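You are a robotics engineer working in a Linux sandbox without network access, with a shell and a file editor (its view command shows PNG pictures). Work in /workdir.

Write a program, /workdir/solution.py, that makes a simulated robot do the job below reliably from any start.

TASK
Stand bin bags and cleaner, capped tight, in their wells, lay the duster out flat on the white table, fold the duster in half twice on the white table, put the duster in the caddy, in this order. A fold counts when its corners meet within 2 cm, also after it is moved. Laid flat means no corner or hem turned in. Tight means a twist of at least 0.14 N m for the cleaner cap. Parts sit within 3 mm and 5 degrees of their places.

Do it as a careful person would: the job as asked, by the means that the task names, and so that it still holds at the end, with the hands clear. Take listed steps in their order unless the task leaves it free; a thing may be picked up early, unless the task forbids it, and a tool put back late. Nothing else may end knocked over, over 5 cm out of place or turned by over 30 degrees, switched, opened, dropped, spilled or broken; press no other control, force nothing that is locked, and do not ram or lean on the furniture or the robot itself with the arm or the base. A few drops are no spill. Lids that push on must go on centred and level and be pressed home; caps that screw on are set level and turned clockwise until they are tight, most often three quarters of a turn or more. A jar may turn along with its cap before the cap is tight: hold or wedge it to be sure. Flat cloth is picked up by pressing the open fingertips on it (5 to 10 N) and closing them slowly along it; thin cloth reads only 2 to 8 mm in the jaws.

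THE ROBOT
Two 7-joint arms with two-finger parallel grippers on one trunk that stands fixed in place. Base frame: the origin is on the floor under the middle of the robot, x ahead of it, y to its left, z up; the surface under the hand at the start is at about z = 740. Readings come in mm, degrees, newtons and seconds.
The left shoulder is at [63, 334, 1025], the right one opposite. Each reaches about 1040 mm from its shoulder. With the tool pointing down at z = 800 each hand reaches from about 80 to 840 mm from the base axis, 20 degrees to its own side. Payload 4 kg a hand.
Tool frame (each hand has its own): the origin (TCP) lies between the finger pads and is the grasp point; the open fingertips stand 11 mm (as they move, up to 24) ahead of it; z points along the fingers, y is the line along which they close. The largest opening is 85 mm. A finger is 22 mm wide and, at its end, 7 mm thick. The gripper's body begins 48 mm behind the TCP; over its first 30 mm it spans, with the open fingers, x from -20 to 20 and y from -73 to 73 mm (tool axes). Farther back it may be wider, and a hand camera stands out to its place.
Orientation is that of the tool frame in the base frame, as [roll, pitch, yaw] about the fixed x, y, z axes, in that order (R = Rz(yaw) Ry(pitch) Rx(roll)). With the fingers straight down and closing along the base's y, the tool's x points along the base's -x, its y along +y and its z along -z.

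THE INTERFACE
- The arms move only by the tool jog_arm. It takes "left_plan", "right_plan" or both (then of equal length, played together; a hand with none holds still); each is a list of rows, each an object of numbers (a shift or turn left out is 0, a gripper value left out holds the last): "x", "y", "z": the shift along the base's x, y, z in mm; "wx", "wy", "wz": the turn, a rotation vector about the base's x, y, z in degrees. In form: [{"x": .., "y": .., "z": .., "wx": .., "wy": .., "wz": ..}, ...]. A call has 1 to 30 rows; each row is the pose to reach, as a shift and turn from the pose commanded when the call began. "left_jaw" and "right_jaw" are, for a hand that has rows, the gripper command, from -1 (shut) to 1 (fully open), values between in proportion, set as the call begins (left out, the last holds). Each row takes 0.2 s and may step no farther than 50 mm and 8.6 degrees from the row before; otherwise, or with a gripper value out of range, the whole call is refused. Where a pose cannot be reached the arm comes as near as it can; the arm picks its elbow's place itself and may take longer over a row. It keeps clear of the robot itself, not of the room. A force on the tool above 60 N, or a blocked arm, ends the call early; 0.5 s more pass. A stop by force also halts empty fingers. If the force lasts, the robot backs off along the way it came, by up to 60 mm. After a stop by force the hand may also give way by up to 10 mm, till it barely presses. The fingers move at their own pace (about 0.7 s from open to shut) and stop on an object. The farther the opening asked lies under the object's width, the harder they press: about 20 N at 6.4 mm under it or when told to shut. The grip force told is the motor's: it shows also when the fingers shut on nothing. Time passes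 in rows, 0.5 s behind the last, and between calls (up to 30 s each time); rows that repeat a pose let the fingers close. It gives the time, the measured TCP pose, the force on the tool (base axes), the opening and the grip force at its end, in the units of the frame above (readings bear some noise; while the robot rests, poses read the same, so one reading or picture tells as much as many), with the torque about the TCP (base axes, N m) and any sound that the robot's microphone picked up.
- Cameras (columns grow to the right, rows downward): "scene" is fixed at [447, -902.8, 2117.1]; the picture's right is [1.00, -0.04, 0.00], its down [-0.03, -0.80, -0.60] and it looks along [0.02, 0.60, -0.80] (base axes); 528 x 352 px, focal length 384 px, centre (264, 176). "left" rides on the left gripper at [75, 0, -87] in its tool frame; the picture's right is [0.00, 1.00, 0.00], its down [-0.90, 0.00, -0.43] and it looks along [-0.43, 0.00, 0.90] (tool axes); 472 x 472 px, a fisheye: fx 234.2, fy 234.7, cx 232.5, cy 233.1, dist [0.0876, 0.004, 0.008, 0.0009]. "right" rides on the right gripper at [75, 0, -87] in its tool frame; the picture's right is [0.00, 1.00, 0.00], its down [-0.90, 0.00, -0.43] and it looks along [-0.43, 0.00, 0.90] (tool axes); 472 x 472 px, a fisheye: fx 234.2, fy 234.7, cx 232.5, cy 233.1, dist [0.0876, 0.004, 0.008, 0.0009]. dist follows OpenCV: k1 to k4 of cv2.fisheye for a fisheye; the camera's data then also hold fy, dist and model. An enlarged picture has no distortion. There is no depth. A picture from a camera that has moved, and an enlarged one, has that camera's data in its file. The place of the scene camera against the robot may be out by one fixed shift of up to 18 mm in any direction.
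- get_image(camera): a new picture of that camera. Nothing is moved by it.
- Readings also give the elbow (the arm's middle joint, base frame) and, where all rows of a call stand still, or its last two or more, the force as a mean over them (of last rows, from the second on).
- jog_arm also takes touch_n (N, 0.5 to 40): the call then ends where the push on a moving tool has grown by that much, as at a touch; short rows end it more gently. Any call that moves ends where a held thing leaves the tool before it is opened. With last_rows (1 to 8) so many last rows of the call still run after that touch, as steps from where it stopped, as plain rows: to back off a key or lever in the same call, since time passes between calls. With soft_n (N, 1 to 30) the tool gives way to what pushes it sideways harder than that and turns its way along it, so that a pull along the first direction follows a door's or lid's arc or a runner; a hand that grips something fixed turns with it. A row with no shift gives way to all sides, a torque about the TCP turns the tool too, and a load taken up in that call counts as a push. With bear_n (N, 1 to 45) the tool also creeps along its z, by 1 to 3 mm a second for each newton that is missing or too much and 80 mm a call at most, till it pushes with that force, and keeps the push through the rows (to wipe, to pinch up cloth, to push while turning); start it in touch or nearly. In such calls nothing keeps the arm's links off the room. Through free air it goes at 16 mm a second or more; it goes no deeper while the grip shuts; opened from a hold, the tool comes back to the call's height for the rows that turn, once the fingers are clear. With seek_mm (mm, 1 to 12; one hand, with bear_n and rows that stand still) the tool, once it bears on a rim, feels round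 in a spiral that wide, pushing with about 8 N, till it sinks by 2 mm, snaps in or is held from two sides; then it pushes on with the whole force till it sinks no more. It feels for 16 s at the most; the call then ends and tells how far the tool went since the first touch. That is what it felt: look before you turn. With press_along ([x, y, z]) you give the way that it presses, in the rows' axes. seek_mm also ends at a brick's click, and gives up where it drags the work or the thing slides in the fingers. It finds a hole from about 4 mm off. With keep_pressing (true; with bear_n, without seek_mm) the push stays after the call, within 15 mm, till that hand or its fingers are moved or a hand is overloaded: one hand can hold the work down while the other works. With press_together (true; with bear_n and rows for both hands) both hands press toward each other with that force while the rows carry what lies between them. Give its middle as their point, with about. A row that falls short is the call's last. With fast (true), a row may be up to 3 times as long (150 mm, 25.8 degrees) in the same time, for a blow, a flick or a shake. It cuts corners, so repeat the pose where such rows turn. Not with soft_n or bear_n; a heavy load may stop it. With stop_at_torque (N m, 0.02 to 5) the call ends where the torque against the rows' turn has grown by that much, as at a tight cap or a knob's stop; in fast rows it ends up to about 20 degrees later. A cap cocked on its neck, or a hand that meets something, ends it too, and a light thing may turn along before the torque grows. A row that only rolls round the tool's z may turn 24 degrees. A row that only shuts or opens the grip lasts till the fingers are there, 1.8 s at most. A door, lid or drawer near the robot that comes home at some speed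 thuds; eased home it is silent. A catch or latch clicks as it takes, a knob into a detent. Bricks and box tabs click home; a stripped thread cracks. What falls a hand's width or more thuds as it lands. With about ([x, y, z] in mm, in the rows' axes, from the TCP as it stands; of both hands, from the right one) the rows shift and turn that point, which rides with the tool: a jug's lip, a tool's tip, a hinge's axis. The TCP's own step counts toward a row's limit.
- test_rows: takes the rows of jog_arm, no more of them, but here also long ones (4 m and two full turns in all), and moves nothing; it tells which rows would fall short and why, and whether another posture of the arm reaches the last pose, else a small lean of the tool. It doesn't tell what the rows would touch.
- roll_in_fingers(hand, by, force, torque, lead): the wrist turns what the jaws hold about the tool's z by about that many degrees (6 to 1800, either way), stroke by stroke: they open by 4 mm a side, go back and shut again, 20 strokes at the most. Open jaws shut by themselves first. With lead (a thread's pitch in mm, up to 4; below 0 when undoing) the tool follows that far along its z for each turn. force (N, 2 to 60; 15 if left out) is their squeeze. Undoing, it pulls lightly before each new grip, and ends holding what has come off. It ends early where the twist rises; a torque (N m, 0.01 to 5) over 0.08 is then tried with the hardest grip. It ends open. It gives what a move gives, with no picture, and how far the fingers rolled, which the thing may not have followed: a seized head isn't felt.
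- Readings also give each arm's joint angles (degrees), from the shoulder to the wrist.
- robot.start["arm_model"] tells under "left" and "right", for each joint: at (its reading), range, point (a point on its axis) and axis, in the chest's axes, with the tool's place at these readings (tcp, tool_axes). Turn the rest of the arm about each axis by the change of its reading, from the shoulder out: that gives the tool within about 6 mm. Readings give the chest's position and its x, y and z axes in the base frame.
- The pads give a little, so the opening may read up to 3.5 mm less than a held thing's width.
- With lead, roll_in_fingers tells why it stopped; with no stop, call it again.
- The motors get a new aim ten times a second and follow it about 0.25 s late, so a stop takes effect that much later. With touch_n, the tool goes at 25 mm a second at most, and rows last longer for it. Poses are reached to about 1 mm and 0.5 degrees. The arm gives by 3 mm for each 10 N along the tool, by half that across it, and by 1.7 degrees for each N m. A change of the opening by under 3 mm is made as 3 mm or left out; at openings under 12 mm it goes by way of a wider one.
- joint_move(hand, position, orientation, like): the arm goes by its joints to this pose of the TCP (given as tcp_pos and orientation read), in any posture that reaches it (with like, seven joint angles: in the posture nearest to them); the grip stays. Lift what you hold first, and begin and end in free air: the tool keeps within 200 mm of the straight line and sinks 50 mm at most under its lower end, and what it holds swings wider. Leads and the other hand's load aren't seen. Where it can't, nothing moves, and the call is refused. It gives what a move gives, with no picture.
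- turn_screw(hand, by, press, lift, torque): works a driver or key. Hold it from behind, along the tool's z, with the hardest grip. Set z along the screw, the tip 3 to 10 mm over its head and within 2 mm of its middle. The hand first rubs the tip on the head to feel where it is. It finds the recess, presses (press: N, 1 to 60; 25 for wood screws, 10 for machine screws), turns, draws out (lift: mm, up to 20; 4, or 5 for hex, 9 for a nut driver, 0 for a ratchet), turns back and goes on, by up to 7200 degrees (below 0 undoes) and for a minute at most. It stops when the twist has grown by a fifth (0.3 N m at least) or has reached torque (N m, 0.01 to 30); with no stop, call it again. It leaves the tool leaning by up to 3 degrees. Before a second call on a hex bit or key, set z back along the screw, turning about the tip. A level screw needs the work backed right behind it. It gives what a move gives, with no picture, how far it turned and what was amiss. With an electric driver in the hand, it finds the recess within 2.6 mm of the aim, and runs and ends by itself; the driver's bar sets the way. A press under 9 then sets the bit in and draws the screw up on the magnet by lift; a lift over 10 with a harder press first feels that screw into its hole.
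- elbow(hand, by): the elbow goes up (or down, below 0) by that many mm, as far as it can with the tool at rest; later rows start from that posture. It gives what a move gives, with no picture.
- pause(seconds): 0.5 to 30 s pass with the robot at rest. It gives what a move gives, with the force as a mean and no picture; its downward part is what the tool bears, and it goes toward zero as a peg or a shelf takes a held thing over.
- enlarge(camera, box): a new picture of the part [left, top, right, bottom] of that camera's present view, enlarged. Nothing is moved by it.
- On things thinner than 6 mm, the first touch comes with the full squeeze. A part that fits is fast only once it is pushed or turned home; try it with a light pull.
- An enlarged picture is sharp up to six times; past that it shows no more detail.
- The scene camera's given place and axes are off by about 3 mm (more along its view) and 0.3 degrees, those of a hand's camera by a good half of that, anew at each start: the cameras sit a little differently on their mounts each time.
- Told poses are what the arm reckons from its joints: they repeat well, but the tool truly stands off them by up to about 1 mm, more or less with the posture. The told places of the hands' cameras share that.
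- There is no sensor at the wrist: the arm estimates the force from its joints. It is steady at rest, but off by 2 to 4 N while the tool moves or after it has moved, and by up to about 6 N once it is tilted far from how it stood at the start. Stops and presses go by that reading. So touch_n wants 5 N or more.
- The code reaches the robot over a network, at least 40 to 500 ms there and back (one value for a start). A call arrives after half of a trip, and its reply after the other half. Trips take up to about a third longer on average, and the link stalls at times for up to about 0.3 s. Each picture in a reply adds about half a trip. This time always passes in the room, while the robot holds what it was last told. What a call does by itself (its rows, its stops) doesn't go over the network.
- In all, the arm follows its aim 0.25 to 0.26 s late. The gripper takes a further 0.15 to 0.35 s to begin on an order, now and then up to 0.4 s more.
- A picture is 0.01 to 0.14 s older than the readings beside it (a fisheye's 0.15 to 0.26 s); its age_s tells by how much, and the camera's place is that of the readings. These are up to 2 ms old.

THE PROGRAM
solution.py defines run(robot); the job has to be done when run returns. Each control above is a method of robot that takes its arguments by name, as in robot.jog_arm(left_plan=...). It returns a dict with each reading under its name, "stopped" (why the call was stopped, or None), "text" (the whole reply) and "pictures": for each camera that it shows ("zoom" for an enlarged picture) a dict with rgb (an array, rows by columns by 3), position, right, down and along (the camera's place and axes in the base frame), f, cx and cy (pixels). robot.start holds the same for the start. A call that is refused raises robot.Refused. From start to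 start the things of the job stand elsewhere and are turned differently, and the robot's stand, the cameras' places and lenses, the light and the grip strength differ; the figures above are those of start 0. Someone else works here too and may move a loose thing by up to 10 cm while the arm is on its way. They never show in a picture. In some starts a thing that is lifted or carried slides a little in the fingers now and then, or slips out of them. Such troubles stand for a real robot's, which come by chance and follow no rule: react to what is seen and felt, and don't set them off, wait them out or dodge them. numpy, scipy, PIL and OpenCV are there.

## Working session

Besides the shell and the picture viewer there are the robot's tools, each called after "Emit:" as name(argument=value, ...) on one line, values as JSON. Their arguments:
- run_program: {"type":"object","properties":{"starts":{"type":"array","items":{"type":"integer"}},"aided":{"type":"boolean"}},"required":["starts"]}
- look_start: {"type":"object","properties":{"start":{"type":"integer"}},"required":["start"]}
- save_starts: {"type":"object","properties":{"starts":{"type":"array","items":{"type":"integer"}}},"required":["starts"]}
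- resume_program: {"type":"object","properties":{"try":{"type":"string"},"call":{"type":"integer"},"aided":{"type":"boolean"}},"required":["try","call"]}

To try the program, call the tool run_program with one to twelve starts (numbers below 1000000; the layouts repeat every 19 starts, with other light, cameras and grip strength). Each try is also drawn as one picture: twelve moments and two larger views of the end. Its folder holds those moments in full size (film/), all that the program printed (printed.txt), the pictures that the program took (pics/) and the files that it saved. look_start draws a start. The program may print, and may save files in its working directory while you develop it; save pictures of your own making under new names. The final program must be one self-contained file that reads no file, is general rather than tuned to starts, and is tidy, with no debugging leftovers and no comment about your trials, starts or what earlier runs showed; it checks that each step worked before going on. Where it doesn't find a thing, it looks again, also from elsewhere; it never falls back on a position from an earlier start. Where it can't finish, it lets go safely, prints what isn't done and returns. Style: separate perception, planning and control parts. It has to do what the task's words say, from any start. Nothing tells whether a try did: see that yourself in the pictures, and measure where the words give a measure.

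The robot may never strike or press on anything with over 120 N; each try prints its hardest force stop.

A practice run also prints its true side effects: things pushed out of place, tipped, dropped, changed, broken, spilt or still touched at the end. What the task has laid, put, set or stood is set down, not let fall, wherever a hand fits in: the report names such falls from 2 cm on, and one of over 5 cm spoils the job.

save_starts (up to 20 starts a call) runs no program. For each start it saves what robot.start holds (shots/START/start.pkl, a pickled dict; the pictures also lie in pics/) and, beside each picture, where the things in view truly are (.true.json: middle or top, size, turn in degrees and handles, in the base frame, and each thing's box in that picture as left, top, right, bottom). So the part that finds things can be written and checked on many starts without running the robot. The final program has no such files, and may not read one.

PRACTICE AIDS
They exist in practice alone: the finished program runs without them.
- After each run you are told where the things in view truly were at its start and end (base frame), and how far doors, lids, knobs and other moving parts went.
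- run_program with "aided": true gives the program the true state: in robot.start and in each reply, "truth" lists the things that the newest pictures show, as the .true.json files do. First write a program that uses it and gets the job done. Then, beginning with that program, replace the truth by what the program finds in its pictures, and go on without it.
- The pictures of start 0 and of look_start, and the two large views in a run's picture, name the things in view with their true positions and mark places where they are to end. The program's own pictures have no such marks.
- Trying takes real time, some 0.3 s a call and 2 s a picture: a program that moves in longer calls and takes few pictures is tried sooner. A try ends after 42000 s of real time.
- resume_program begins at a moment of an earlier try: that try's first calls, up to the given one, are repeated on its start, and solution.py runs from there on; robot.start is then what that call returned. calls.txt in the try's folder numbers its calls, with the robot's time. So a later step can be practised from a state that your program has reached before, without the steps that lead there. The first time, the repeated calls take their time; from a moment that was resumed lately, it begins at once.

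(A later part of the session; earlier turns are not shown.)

View /workdir/tmp/scenes_a.png

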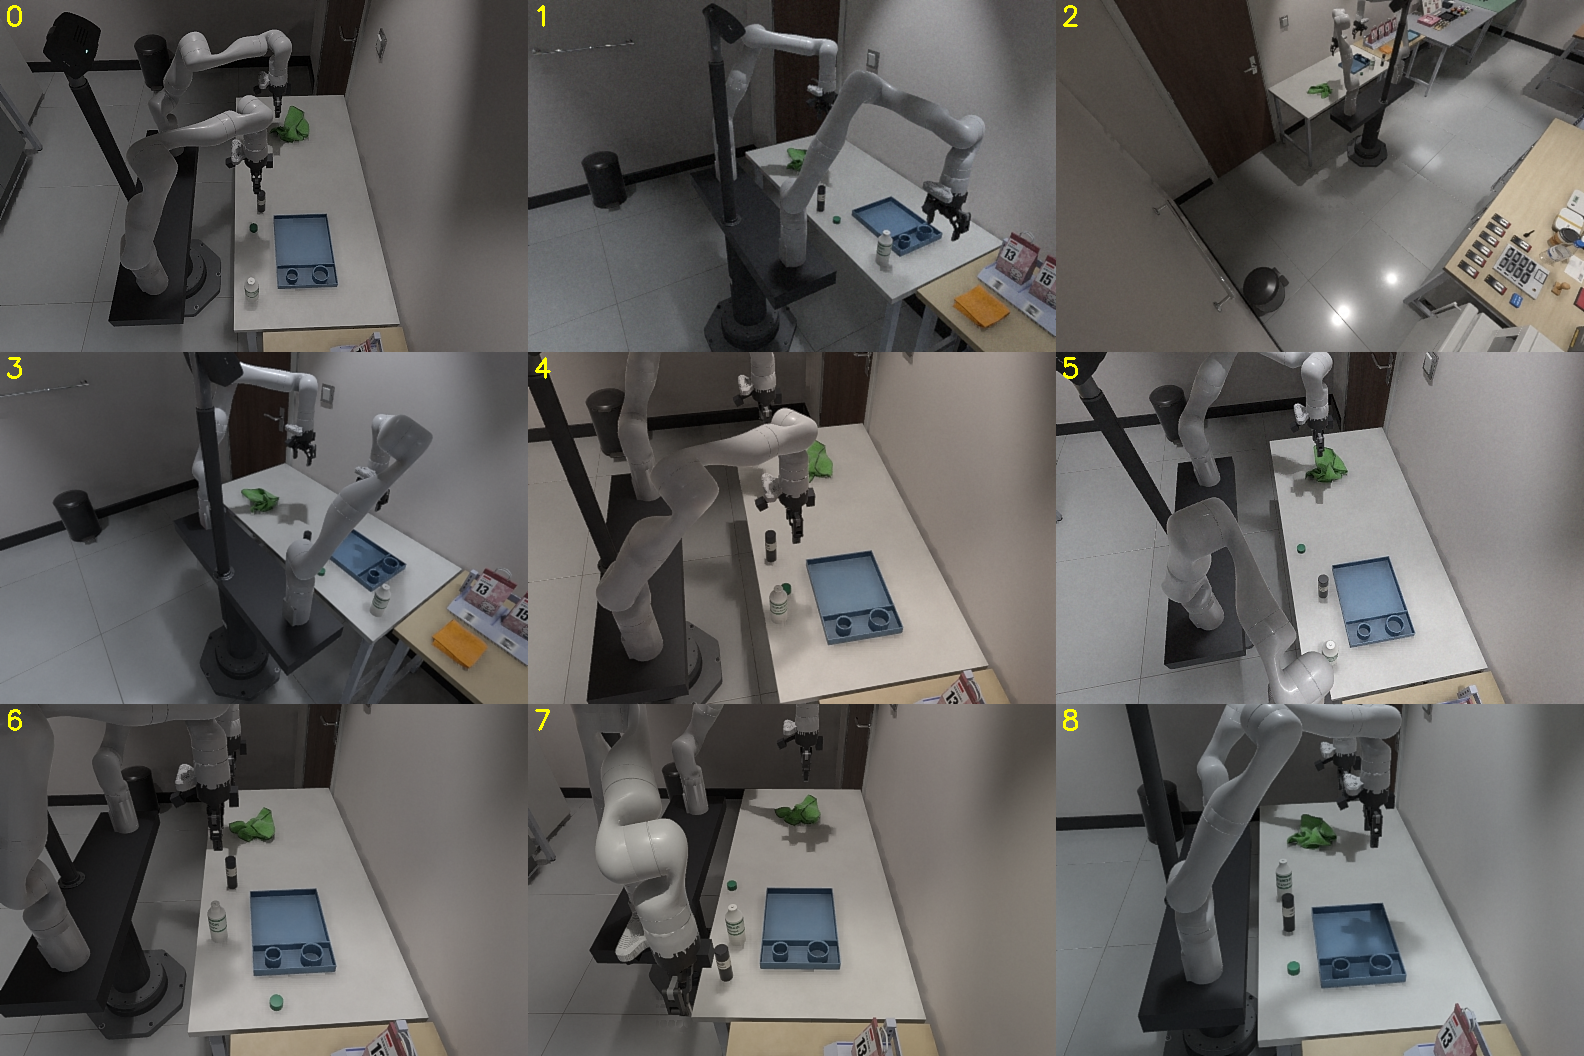

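View /workdir/tmp/scenes_b.png

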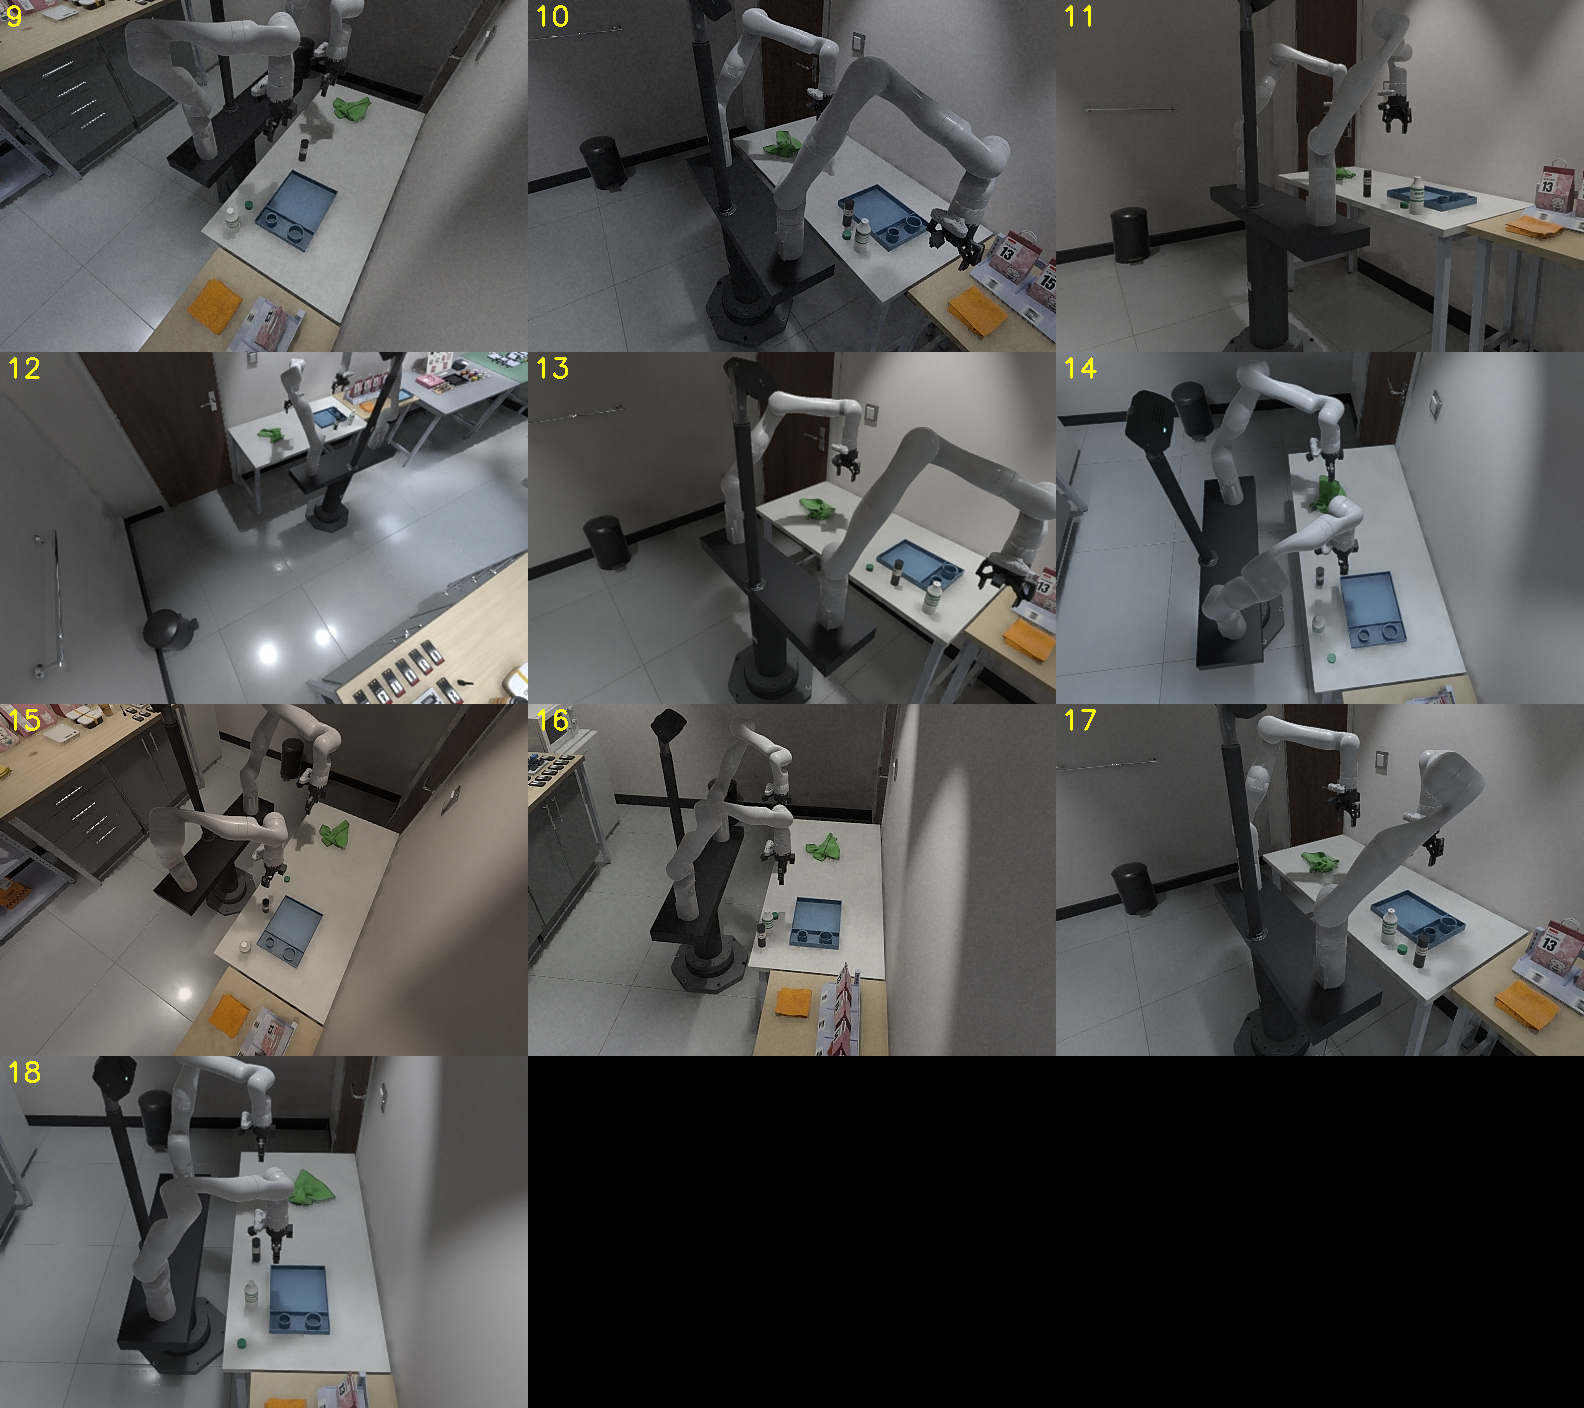

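```bash
cd /workdir; python3 -c "
import json,pickle,numpy as np
for i in range(19):
    d=pickle.load(open(f'shots/{i}/start.pkl','rb'))
    t=json.load(open(f'shots/{i}/pics/000_scene.true.json'))['things']
    print('==',i,'L',d['left_tcp_pos'],d['left_orientation'],'R',d['right_tcp_pos'],d['right_orientation'],'chest',d['chest position'],'cam',d['pictures']['scene']['position'],d['pictures']['scene']['f'])
    for x in t:
        x=dict(x); x.pop('box',None); n=x.pop('name'); x.pop('tilt',None); x.pop('corners',None)
        print('   ',n,' '.join(f'{k}={v}' for k,v in x.items()).replace('.0',''))
"
```

```text
== 0 L [540.5, 318.6, 1000.0] [-180.0, 0.1, 180.0] R [444.3, -118.4, 1075.9] [-180.0, 0.0, 180.0] chest [-0.0, 0.2, 1024.6] cam [ 447.  -902.8 2117.1] 384.1
    cleaner bottle centre=[416, -391, 810] size=[50, 50, 140] yaw=164 foot_top_z=[740, 880]
    bin bag roll centre=[462, -21, 800] size=[36, 36, 120] yaw=-177 foot_top_z=[740, 860]
    cleaner cap centre=[428, -115, 750] size=[34, 34, 21] yaw=123 foot_top_z=[740, 761]
    duster centre=[631, 435, 761] top_z=802 own_corners=[[515, 393, 761], [624, 345, 748], [640, 396, 794], [670, 582, 743]] lies_open=0.31
    white table top=[640, 90, 740] size=[1180, 560] yaw=-90
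    caddy top=[620, -180, 744] size=[214, 214] yaw=-90
    caddy centre=[620, -220, 762] size=[300, 220, 45] yaw=-90 foot_top_z=[740, 785]
== 1 L [453.5, 76.9, 1059.2] [180.0, 0.0, -179.9] R [339.9, -715.0, 1040.8] [-179.9, 0.0, -179.9] chest [0.1, -0.1, 1024.9] cam [ -497.3 -1293.1  1776.5] 400.9
    cleaner bottle centre=[336, -506, 810] size=[50, 50, 140] yaw=162 foot_top_z=[740, 880]
    bin bag roll centre=[316, -121, 800] size=[36, 36, 120] yaw=118 foot_top_z=[740, 860]
    cleaner cap centre=[328, -226, 750] size=[34, 34, 21] yaw=-66 foot_top_z=[740, 761]
    duster centre=[457, 269, 761] top_z=802 own_corners=[[342, 227, 769], [453, 182, 748], [472, 230, 788], [485, 421, 743]] lies_open=0.31
    white table top=[540, -60, 740] size=[1180, 560] yaw=-90
    caddy top=[520, -330, 744] size=[214, 214] yaw=-90
    rag centre=[471, -829, 752] top_z=774 own_corners=[[425, -764, 743], [420, -775, 749], [398, -780, 743], [413, -769, 758]] lies_open=0.31
    order thirteen bag centre=[660, -800, 868] size=[96, 56, 181] yaw=-87 foot_top_z=[777, 958]
    order fifteen bag centre=[660, -925, 868] size=[96, 56, 181] yaw=-85 foot_top_z=[777, 958]
== 2 L [446.8, 109.3, 1038.1] [180.0, 0.0, -179.9] R [495.8, -220.7, 1054.1] [-180.0, 0.0, -179.8] chest [-0.0, -0.0, 1025.0] cam [-1029.   1697.1  2202.5] 251.2
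    cleaner bottle centre=[352, -329, 810] size=[50, 50, 140] yaw=-67 foot_top_z=[740, 880]
    bin bag roll centre=[316, -453, 800] size=[36, 36, 120] yaw=58 foot_top_z=[740, 860]
    cleaner cap centre=[359, -180, 750] size=[34, 34, 21] yaw=40 foot_top_z=[740, 761]
    duster centre=[439, 295, 760] top_z=800 own_corners=[[356, 382, 752], [387, 206, 746], [418, 232, 792], [533, 409, 743]] lies_open=0.34
    white table top=[540, 40, 740] size=[1180, 560] yaw=-90
    caddy top=[520, -230, 744] size=[214, 214] yaw=-90
    caddy centre=[520, -270, 762] size=[300, 220, 45] yaw=-90 foot_top_z=[740, 785]
== 3 L [442.9, 123.7, 1062.7] [179.9, -0.1, -179.9] R [495.0, -224.0, 998.9] [-180.0, -0.1, -180.0] chest [-0.1, 0.0, 1024.9] cam [-416.3 -798.7 1676.3] 303.2
    cleaner bottle centre=[306, -490, 810] size=[50, 50, 140] yaw=-30 foot_top_z=[740, 880]
    bin bag roll centre=[300, -104, 800] size=[36, 36, 120] yaw=133 foot_top_z=[740, 860]
    cleaner cap centre=[272, -233, 750] size=[34, 34, 21] yaw=137 foot_top_z=[740, 761]
    duster centre=[369, 335, 761] top_z=801 own_corners=[[269, 266, 758], [385, 249, 749], [390, 304, 790], [366, 487, 743]] lies_open=0.32
    white table top=[490, 40, 740] size=[1180, 560] yaw=-90
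    caddy top=[470, -230, 744] size=[214, 214] yaw=-90
    caddy centre=[470, -270, 762] size=[300, 220, 45] yaw=-90 foot_top_z=[740, 785]
== 4 L [490.7, 233.0, 1052.1] [180.0, 0.0, 180.0] R [496.3, -222.1, 1028.5] [180.0, 0.1, -180.0] chest [-0.1, 0.1, 1024.7] cam [  310.6 -1111.9  1946.3] 483.6
    cleaner bottle centre=[441, -301, 810] size=[50, 50, 140] yaw=-83 foot_top_z=[740, 880]
    bin bag roll centre=[455, -72, 800] size=[36, 36, 120] yaw=-163 foot_top_z=[740, 860]
    cleaner cap centre=[479, -210, 750] size=[34, 34, 21] yaw=174 foot_top_z=[740, 761]
    duster centre=[691, 376, 760] top_z=800 own_corners=[[586, 439, 751], [661, 276, 745], [685, 309, 791], [766, 504, 743]] lies_open=0.33
    white table top=[690, 40, 740] size=[1180, 560] yaw=-90
    caddy top=[670, -230, 744] size=[214, 214] yaw=-90
    caddy centre=[670, -270, 762] size=[300, 220, 45] yaw=-90 foot_top_z=[740, 785]
== 5 L [523.1, 146.4, 1023.7] [-180.0, 0.0, 180.0] R [346.1, -710.1, 983.6] [-180.0, 0.0, -180.0] chest [0.1, -0.1, 1024.9] cam [ 354.4 -837.4 1922.3] 351.2
    cleaner bottle centre=[438, -538, 810] size=[50, 50, 140] yaw=-85 foot_top_z=[740, 880]
    bin bag roll centre=[459, -314, 800] size=[36, 36, 120] yaw=-133 foot_top_z=[740, 860]
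    cleaner cap centre=[410, -116, 750] size=[34, 34, 21] yaw=-6 foot_top_z=[740, 761]
    duster centre=[589, 292, 761] top_z=801 own_corners=[[483, 233, 760], [598, 205, 748], [610, 256, 786], [594, 445, 743]] lies_open=0.31
    white table top=[640, -60, 740] size=[1180, 560] yaw=-90
    caddy top=[620, -330, 744] size=[214, 214] yaw=-90
    rag centre=[571, -829, 752] top_z=774 own_corners=[[525, -764, 743], [520, -775, 749], [498, -780, 743], [513, -769, 758]] lies_open=0.31
== 6 L [514.8, 173.6, 1024.4] [-180.0, 0.0, -179.9] R [489.3, -236.4, 1070.2] [-180.0, 0.2, -179.8] chest [0.2, 0.2, 1024.7] cam [ 557.8 -930.8 1546.7] 344.8
    cleaner bottle centre=[465, -279, 810] size=[50, 50, 140] yaw=-141 foot_top_z=[740, 880]
    bin bag roll centre=[503, -60, 800] size=[36, 36, 120] yaw=11 foot_top_z=[740, 860]
    cleaner cap centre=[614, -504, 750] size=[34, 34, 21] yaw=117 foot_top_z=[740, 761]
    duster centre=[602, 275, 761] top_z=805 own_corners=[[485, 328, 746], [567, 188, 746], [575, 216, 805], [674, 410, 745]] lies_open=0.32
    white table top=[690, 40, 740] size=[1180, 560] yaw=-90
    caddy top=[670, -230, 744] size=[214, 214] yaw=-90
    caddy centre=[670, -270, 762] size=[300, 220, 45] yaw=-90 foot_top_z=[740, 785]
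== 7 L [538.0, 76.7, 1039.4] [-179.9, 0.0, -179.9] R [315.0, -732.1, 994.3] [-179.9, 0.1, 180.0] chest [0.1, 0.1, 1024.7] cam [  510.7 -1075.   1571.1] 351.4
    cleaner bottle centre=[335, -418, 810] size=[50, 50, 140] yaw=-114 foot_top_z=[740, 880]
    bin bag roll centre=[322, -544, 800] size=[36, 36, 120] yaw=-122 foot_top_z=[740, 860]
    cleaner cap centre=[288, -191, 750] size=[34, 34, 21] yaw=10 foot_top_z=[740, 761]
    duster centre=[534, 286, 759] top_z=797 own_corners=[[409, 329, 746], [502, 195, 746], [526, 220, 791], [599, 426, 743]] lies_open=0.33
    white table top=[540, -60, 740] size=[1180, 560] yaw=-90
    caddy top=[520, -330, 744] size=[214, 214] yaw=-90
    rag centre=[471, -829, 752] top_z=774 own_corners=[[425, -764, 743], [420, -775, 749], [398, -780, 743], [413, -769, 758]] lies_open=0.31
    order thirteen bag centre=[660, -800, 868] size=[96, 56, 181] yaw=-87 foot_top_z=[777, 958]
    order fifteen bag centre=[660, -925, 868] size=[96, 56, 181] yaw=-85 foot_top_z=[777, 958]
== 8 L [497.8, 216.5, 983.0] [179.9, -0.1, -180.0] R [522.4, -149.1, 1026.4] [180.0, 0.0, -180.0] chest [0.1, 0.1, 1024.7] cam [  266.  -1267.7  1682.3] 483.6
    cleaner bottle centre=[283, -24, 810] size=[50, 50, 140] yaw=-94 foot_top_z=[740, 880]
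    bin bag roll centre=[290, -178, 800] size=[36, 36, 120] yaw=156 foot_top_z=[740, 860]
    cleaner cap centre=[294, -351, 750] size=[34, 34, 21] yaw=98 foot_top_z=[740, 761]
    duster centre=[404, 339, 761] top_z=801 own_corners=[[302, 273, 759], [417, 252, 749], [422, 303, 792], [407, 491, 743]] lies_open=0.31
    white table top=[490, 40, 740] size=[1180, 560] yaw=-90
    caddy top=[470, -230, 744] size=[214, 214] yaw=-90
    caddy centre=[470, -270, 762] size=[300, 220, 45] yaw=-90 foot_top_z=[740, 785]
== 9 L [455.0, 58.3, 1019.7] [180.0, -0.1, 180.0] R [435.8, -325.6, 1070.3] [-180.0, 0.1, -180.0] chest [0.2, -0.0, 1024.7] cam [ 748.  -872.8 1661.1] 255.7
    cleaner bottle centre=[403, -579, 810] size=[50, 50, 140] yaw=79 foot_top_z=[740, 880]
    bin bag roll centre=[461, -120, 800] size=[36, 36, 120] yaw=59 foot_top_z=[740, 860]
    cleaner cap centre=[396, -468, 750] size=[34, 34, 21] yaw=100 foot_top_z=[740, 761]
    duster centre=[528, 334, 760] top_z=799 own_corners=[[417, 393, 757], [498, 238, 746], [514, 267, 793], [601, 467, 743]] lies_open=0.33
    white table top=[590, -60, 740] size=[1180, 560] yaw=-90
    caddy top=[570, -330, 744] size=[214, 214] yaw=-90
    caddy centre=[570, -370, 762] size=[300, 220, 45] yaw=-90 foot_top_z=[740, 785]
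== 10 L [457.8, 38.9, 987.9] [-180.0, -0.1, -180.0] R [304.4, -738.3, 981.6] [-179.9, 0.0, 180.0] chest [0.1, 0.0, 1024.8] cam [ -350.8 -1012.9  1672.1] 330.5
    cleaner bottle centre=[284, -452, 810] size=[50, 50, 140] yaw=132 foot_top_z=[740, 880]
    bin bag roll centre=[322, -329, 800] size=[36, 36, 120] yaw=83 foot_top_z=[740, 860]
    cleaner cap centre=[278, -383, 750] size=[34, 34, 21] yaw=-91 foot_top_z=[740, 761]
    duster centre=[409, 298, 760] top_z=800 own_corners=[[290, 342, 756], [389, 195, 745], [408, 231, 793], [471, 434, 743]] lies_open=0.33
    white table top=[490, -60, 740] size=[1180, 560] yaw=-90
    caddy top=[470, -330, 744] size=[214, 214] yaw=-90
    rag centre=[421, -829, 752] top_z=774 own_corners=[[375, -764, 743], [370, -775, 749], [348, -780, 743], [363, -769, 758]] lies_open=0.31
    order thirteen bag centre=[610, -800, 868] size=[96, 56, 181] yaw=-87 foot_top_z=[777, 958]
    order fifteen bag centre=[610, -925, 868] size=[96, 56, 181] yaw=-85 foot_top_z=[777, 958]
== 11 L [509.5, 188.5, 995.3] [180.0, 0.0, -180.0] R [490.1, -235.1, 1036.2] [180.0, 0.1, 180.0] chest [0.1, 0.1, 1024.6] cam [ -630.8 -1366.2  1132.3] 370.6
    cleaner bottle centre=[415, -430, 810] size=[50, 50, 140] yaw=-95 foot_top_z=[740, 880]
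    bin bag roll centre=[433, -127, 800] size=[36, 36, 120] yaw=-112 foot_top_z=[740, 860]
    cleaner cap centre=[438, -348, 750] size=[34, 34, 21] yaw=-4 foot_top_z=[740, 761]
    duster centre=[609, 323, 760] top_z=797 own_corners=[[480, 370, 750], [571, 235, 746], [595, 259, 793], [688, 455, 743]] lies_open=0.34
    white table top=[640, -10, 740] size=[1180, 560] yaw=-90
    caddy top=[620, -280, 744] size=[214, 214] yaw=-90
    caddy centre=[620, -320, 762] size=[300, 220, 45] yaw=-90 foot_top_z=[740, 785]
== 12 L [466.9, 278.5, 1011.0] [-180.0, 0.1, -179.9] R [507.1, -196.9, 1023.0] [180.0, 0.0, 179.9] chest [-0.2, -0.0, 1025.0] cam [-926.1 1285.4 2015.9] 223.4
    cleaner bottle centre=[398, -344, 810] size=[50, 50, 140] yaw=-108 foot_top_z=[740, 880]
    bin bag roll centre=[400, -181, 800] size=[36, 36, 120] yaw=-63 foot_top_z=[740, 860]
    cleaner cap centre=[348, -14, 750] size=[34, 34, 21] yaw=-37 foot_top_z=[740, 761]
    duster centre=[588, 366, 760] top_z=799 own_corners=[[500, 450, 756], [539, 275, 745], [567, 303, 794], [682, 480, 743]] lies_open=0.34
    white table top=[590, 90, 740] size=[1180, 560] yaw=-90
    caddy top=[570, -180, 744] size=[214, 214] yaw=-90
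    caddy centre=[570, -220, 762] size=[300, 220, 45] yaw=-90 foot_top_z=[740, 785]
== 13 L [537.9, 77.3, 1034.5] [180.0, 0.0, -179.9] R [327.6, -723.8, 1006.4] [-179.9, 0.1, -179.9] chest [0.0, 0.1, 1024.8] cam [-571.5 -861.3 1685.1] 320.8
    cleaner bottle centre=[380, -536, 810] size=[50, 50, 140] yaw=-110 foot_top_z=[740, 880]
    bin bag roll centre=[403, -364, 800] size=[36, 36, 120] yaw=-36 foot_top_z=[740, 860]
    cleaner cap centre=[392, -240, 750] size=[34, 34, 21] yaw=41 foot_top_z=[740, 761]
    duster centre=[546, 266, 760] top_z=801 own_corners=[[432, 217, 758], [543, 176, 748], [565, 231, 774], [572, 414, 743]] lies_open=0.32
    white table top=[590, -60, 740] size=[1180, 560] yaw=-90
    caddy top=[570, -330, 744] size=[214, 214] yaw=-90
    rag centre=[521, -829, 752] top_z=774 own_corners=[[475, -764, 743], [470, -775, 749], [448, -780, 743], [463, -769, 758]] lies_open=0.31
    order thirteen bag centre=[710, -800, 868] size=[96, 56, 181] yaw=-87 foot_top_z=[777, 958]
== 14 L [508.6, 190.6, 1031.7] [-180.0, 0.1, -179.9] R [491.4, -232.1, 1031.4] [179.9, 0.1, 180.0] chest [0.0, 0.0, 1024.8] cam [ 327.8 -874.3 2265.8] 384.5
    cleaner bottle centre=[392, -381, 810] size=[50, 50, 140] yaw=66 foot_top_z=[740, 880]
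    bin bag roll centre=[424, -174, 800] size=[36, 36, 120] yaw=-152 foot_top_z=[740, 860]
    cleaner cap centre=[429, -498, 750] size=[34, 34, 21] yaw=-145 foot_top_z=[740, 761]
    duster centre=[524, 255, 761] top_z=803 own_corners=[[417, 196, 764], [533, 168, 749], [546, 228, 775], [533, 406, 743]] lies_open=0.32
    white table top=[640, -10, 740] size=[1180, 560] yaw=-90
    caddy top=[620, -280, 744] size=[214, 214] yaw=-90
    caddy centre=[620, -320, 762] size=[300, 220, 45] yaw=-90 foot_top_z=[740, 785]
== 15 L [491.0, 234.0, 1063.9] [-180.0, 0.1, 180.0] R [509.0, -190.4, 1019.7] [-180.0, 0.0, 180.0] chest [0.0, 0.1, 1024.7] cam [ 735.6 -623.  1890. ] 228.4
    cleaner bottle centre=[534, -470, 810] size=[50, 50, 140] yaw=79 foot_top_z=[740, 880]
    bin bag roll centre=[508, -242, 800] size=[36, 36, 120] yaw=61 foot_top_z=[740, 860]
    cleaner cap centre=[518, -24, 750] size=[34, 34, 21] yaw=-141 foot_top_z=[740, 761]
    duster centre=[637, 404, 761] top_z=803 own_corners=[[525, 452, 751], [625, 305, 745], [634, 338, 803], [678, 548, 743]] lies_open=0.32
    white table top=[690, 40, 740] size=[1180, 560] yaw=-90
    caddy top=[670, -230, 744] size=[214, 214] yaw=-90
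    caddy centre=[670, -270, 762] size=[300, 220, 45] yaw=-90 foot_top_z=[740, 785]
== 16 L [446.8, 105.3, 1049.9] [180.0, 0.0, 179.7] R [509.0, -285.4, 984.0] [180.0, 0.0, 180.0] chest [0.1, 0.1, 1024.8] cam [  765.  -1945.4  2331.4] 483.6
    cleaner bottle centre=[455, -404, 810] size=[50, 50, 140] yaw=114 foot_top_z=[740, 880]
    bin bag roll centre=[439, -482, 800] size=[36, 36, 120] yaw=-100 foot_top_z=[740, 860]
    cleaner cap centre=[469, -298, 750] size=[34, 34, 21] yaw=47 foot_top_z=[740, 761]
    duster centre=[671, 268, 761] top_z=803 own_corners=[[555, 311, 751], [660, 167, 745], [661, 194, 791], [730, 406, 743]] lies_open=0.32
    white table top=[690, -10, 740] size=[1180, 560] yaw=-90
    caddy top=[670, -280, 744] size=[214, 214] yaw=-90
    caddy centre=[670, -320, 762] size=[300, 220, 45] yaw=-90 foot_top_z=[740, 785]
== 17 L [445.6, 111.9, 1058.9] [-179.9, 0.0, 180.0] R [460.9, -288.9, 1042.8] [179.9, 0.0, 179.9] chest [-0.1, -0.3, 1024.8] cam [-338.5 -910.4 1516.4] 308.8
    cleaner bottle centre=[335, -302, 810] size=[50, 50, 140] yaw=12 foot_top_z=[740, 880]
    bin bag roll centre=[339, -447, 800] size=[36, 36, 120] yaw=56 foot_top_z=[740, 860]
    cleaner cap centre=[339, -373, 750] size=[34, 34, 21] yaw=-52 foot_top_z=[740, 761]
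    duster centre=[461, 337, 761] top_z=801 own_corners=[[360, 269, 757], [476, 253, 748], [480, 304, 792], [456, 489, 743]] lies_open=0.31
    white table top=[540, 40, 740] size=[1180, 560] yaw=-90
    caddy top=[520, -230, 744] size=[214, 214] yaw=-90
    caddy centre=[520, -270, 762] size=[300, 220, 45] yaw=-90 foot_top_z=[740, 785]
== 18 L [418.0, 191.9, 1089.3] [180.0, 0.0, 180.0] R [479.7, -255.5, 1012.9] [180.0, 0.0, 180.0] chest [0.0, 0.1, 1024.8] cam [  461.5 -1331.9  2287.9] 483.6
    cleaner bottle centre=[392, -294, 810] size=[50, 50, 140] yaw=120 foot_top_z=[740, 880]
    bin bag roll centre=[402, -70, 800] size=[36, 36, 120] yaw=-179 foot_top_z=[740, 860]
    cleaner cap centre=[363, -468, 750] size=[34, 34, 21] yaw=-158 foot_top_z=[740, 761]
    duster centre=[605, 329, 758] top_z=802 own_corners=[[485, 289, 763], [594, 242, 748], [757, 299, 753], [633, 481, 743]] lies_open=0.39
    white table top=[590, 40, 740] size=[1180, 560] yaw=-90
    caddy top=[570, -230, 744] size=[214, 214] yaw=-90
    caddy centre=[570, -270, 762] size=[300, 220, 45] yaw=-90 foot_top_z=[740, 785]
```

```bash
cd /workdir; python3 -c "
import cv2, numpy as np
for cam in ('left','right'):
    ims=[cv2.imread(f'shots/{i}/pics/000_{cam}.png') for i in range(19)]
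    print(set(im.shape for im in ims))
    ims=[cv2.resize(im,(380,380),interpolation=cv2.INTER_AREA) for im in ims]
    for i,im in enumerate(ims): cv2.putText(im,str(i),(5,25),0,0.9,(0,255,255),2)
    while len(ims)%5: ims.append(np.zeros_like(ims[0]))
    cv2.imwrite(f'tmp/{cam}s.png',np.vstack([np.hstack(ims[j:j+5]) for j in range(0,len(ims),5)]))
"
python3 -c "
import json
for i in range(19):
    for c in ('left','right'):
        d=json.load(open(f'/workdir/shots/{i}/pics/000_{c}.json')); print(i,c,d['f'],d['cx'],d['cy'],d.get('dist'),d['along'])
"
```

```text
{(472, 472, 3)}
{(472, 472, 3)}
0 left 234.2 232.5 233.1 [0.0876, 0.004, 0.008, 0.0009] [0.4318, 0.0012, -0.902]
0 right 234.2 232.5 233.1 [0.0876, 0.004, 0.008, 0.0009] [0.4303, 0.0005, -0.9026]
1 left 234.2 232.5 233.1 [0.0876, 0.004, 0.008, 0.0009] [0.4305, -0.0004, -0.9026]
1 right 234.2 232.5 233.1 [0.0876, 0.004, 0.008, 0.0009] [0.4306, -0.0014, -0.9026]
2 left 234.2 232.5 233.1 [0.0876, 0.004, 0.008, 0.0009] [0.432, 0.0019, -0.9019]
2 right 234.2 232.5 233.1 [0.0876, 0.004, 0.008, 0.0009] [0.4315, 0.0013, -0.9021]
3 left 234.2 232.5 233.1 [0.0876, 0.004, 0.008, 0.0009] [0.4261, 0.0025, -0.9046]
3 right 234.2 232.5 233.1 [0.0876, 0.004, 0.008, 0.0009] [0.4269, 0.0013, -0.9043]
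4 left 234.2 232.5 233.1 [0.0876, 0.004, 0.008, 0.0009] [0.43, -0.0012, -0.9028]
4 right 234.2 232.5 233.1 [0.0876, 0.004, 0.008, 0.0009] [0.4302, -0.0002, -0.9027]
5 left 234.2 232.5 233.1 [0.0876, 0.004, 0.008, 0.0009] [0.4296, -0.0, -0.903]
5 right 234.2 232.5 233.1 [0.0876, 0.004, 0.008, 0.0009] [0.4291, 0.0008, -0.9032]
6 left 234.2 232.5 233.1 [0.0876, 0.004, 0.008, 0.0009] [0.4306, 0.0006, -0.9026]
6 right 234.2 232.5 233.1 [0.0876, 0.004, 0.008, 0.0009] [0.434, 0.0019, -0.9009]
7 left 234.2 232.5 233.1 [0.0876, 0.004, 0.008, 0.0009] [0.4288, -0.0008, -0.9034]
7 right 234.2 232.5 233.1 [0.0876, 0.004, 0.008, 0.0009] [0.4292, -0.003, -0.9032]
8 left 234.2 232.5 233.1 [0.0876, 0.004, 0.008, 0.0009] [0.4275, 0.0029, -0.9039]
8 right 234.2 232.5 233.1 [0.0876, 0.004, 0.008, 0.0009] [0.4292, 0.0011, -0.9033]
9 left 234.2 232.5 233.1 [0.0876, 0.004, 0.008, 0.0009] [0.4291, -0.001, -0.9033]
9 right 234.2 232.5 233.1 [0.0876, 0.004, 0.008, 0.0009] [0.4324, 0.0003, -0.9017]
10 left 234.2 232.5 233.1 [0.0876, 0.004, 0.008, 0.0009] [0.4286, 0.0006, -0.9035]
10 right 234.2 232.5 233.1 [0.0876, 0.004, 0.008, 0.0009] [0.43, -0.0006, -0.9028]
11 left 234.2 232.5 233.1 [0.0876, 0.004, 0.008, 0.0009] [0.4295, 0.0014, -0.903]
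11 right 234.2 232.5 233.1 [0.0876, 0.004, 0.008, 0.0009] [0.4303, 0.0019, -0.9027]
12 left 234.2 232.5 233.1 [0.0876, 0.004, 0.008, 0.0009] [0.4312, 0.0019, -0.9023]
12 right 234.2 232.5 233.1 [0.0876, 0.004, 0.008, 0.0009] [0.4298, 0.0003, -0.9029]
13 left 234.2 232.5 233.1 [0.0876, 0.004, 0.008, 0.0009] [0.4309, -0.0013, -0.9025]
13 right 234.2 232.5 233.1 [0.0876, 0.004, 0.008, 0.0009] [0.4321, -0.0027, -0.9019]
14 left 234.2 232.5 233.1 [0.0876, 0.004, 0.008, 0.0009] [0.4335, -0.0007, -0.9011]
14 right 234.2 232.5 233.1 [0.0876, 0.004, 0.008, 0.0009] [0.4339, 0.0003, -0.901]
15 left 234.2 232.5 233.1 [0.0876, 0.004, 0.008, 0.0009] [0.4318, -0.0005, -0.902]
15 right 234.2 232.5 233.1 [0.0876, 0.004, 0.008, 0.0009] [0.4308, -0.0001, -0.9024]
16 left 234.2 232.5 233.1 [0.0876, 0.004, 0.008, 0.0009] [0.4295, -0.0024, -0.9031]
16 right 234.2 232.5 233.1 [0.0876, 0.004, 0.008, 0.0009] [0.4305, 0.0008, -0.9026]
17 left 234.2 232.5 233.1 [0.0876, 0.004, 0.008, 0.0009] [0.4286, -0.0021, -0.9035]
17 right 234.2 232.5 233.1 [0.0876, 0.004, 0.008, 0.0009] [0.4292, -0.0005, -0.9032]
18 left 234.2 232.5 233.1 [0.0876, 0.004, 0.008, 0.0009] [0.4305, 0.0004, -0.9026]
18 right 234.2 232.5 233.1 [0.0876, 0.004, 0.008, 0.0009] [0.4309, 0.0002, -0.9024]
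```

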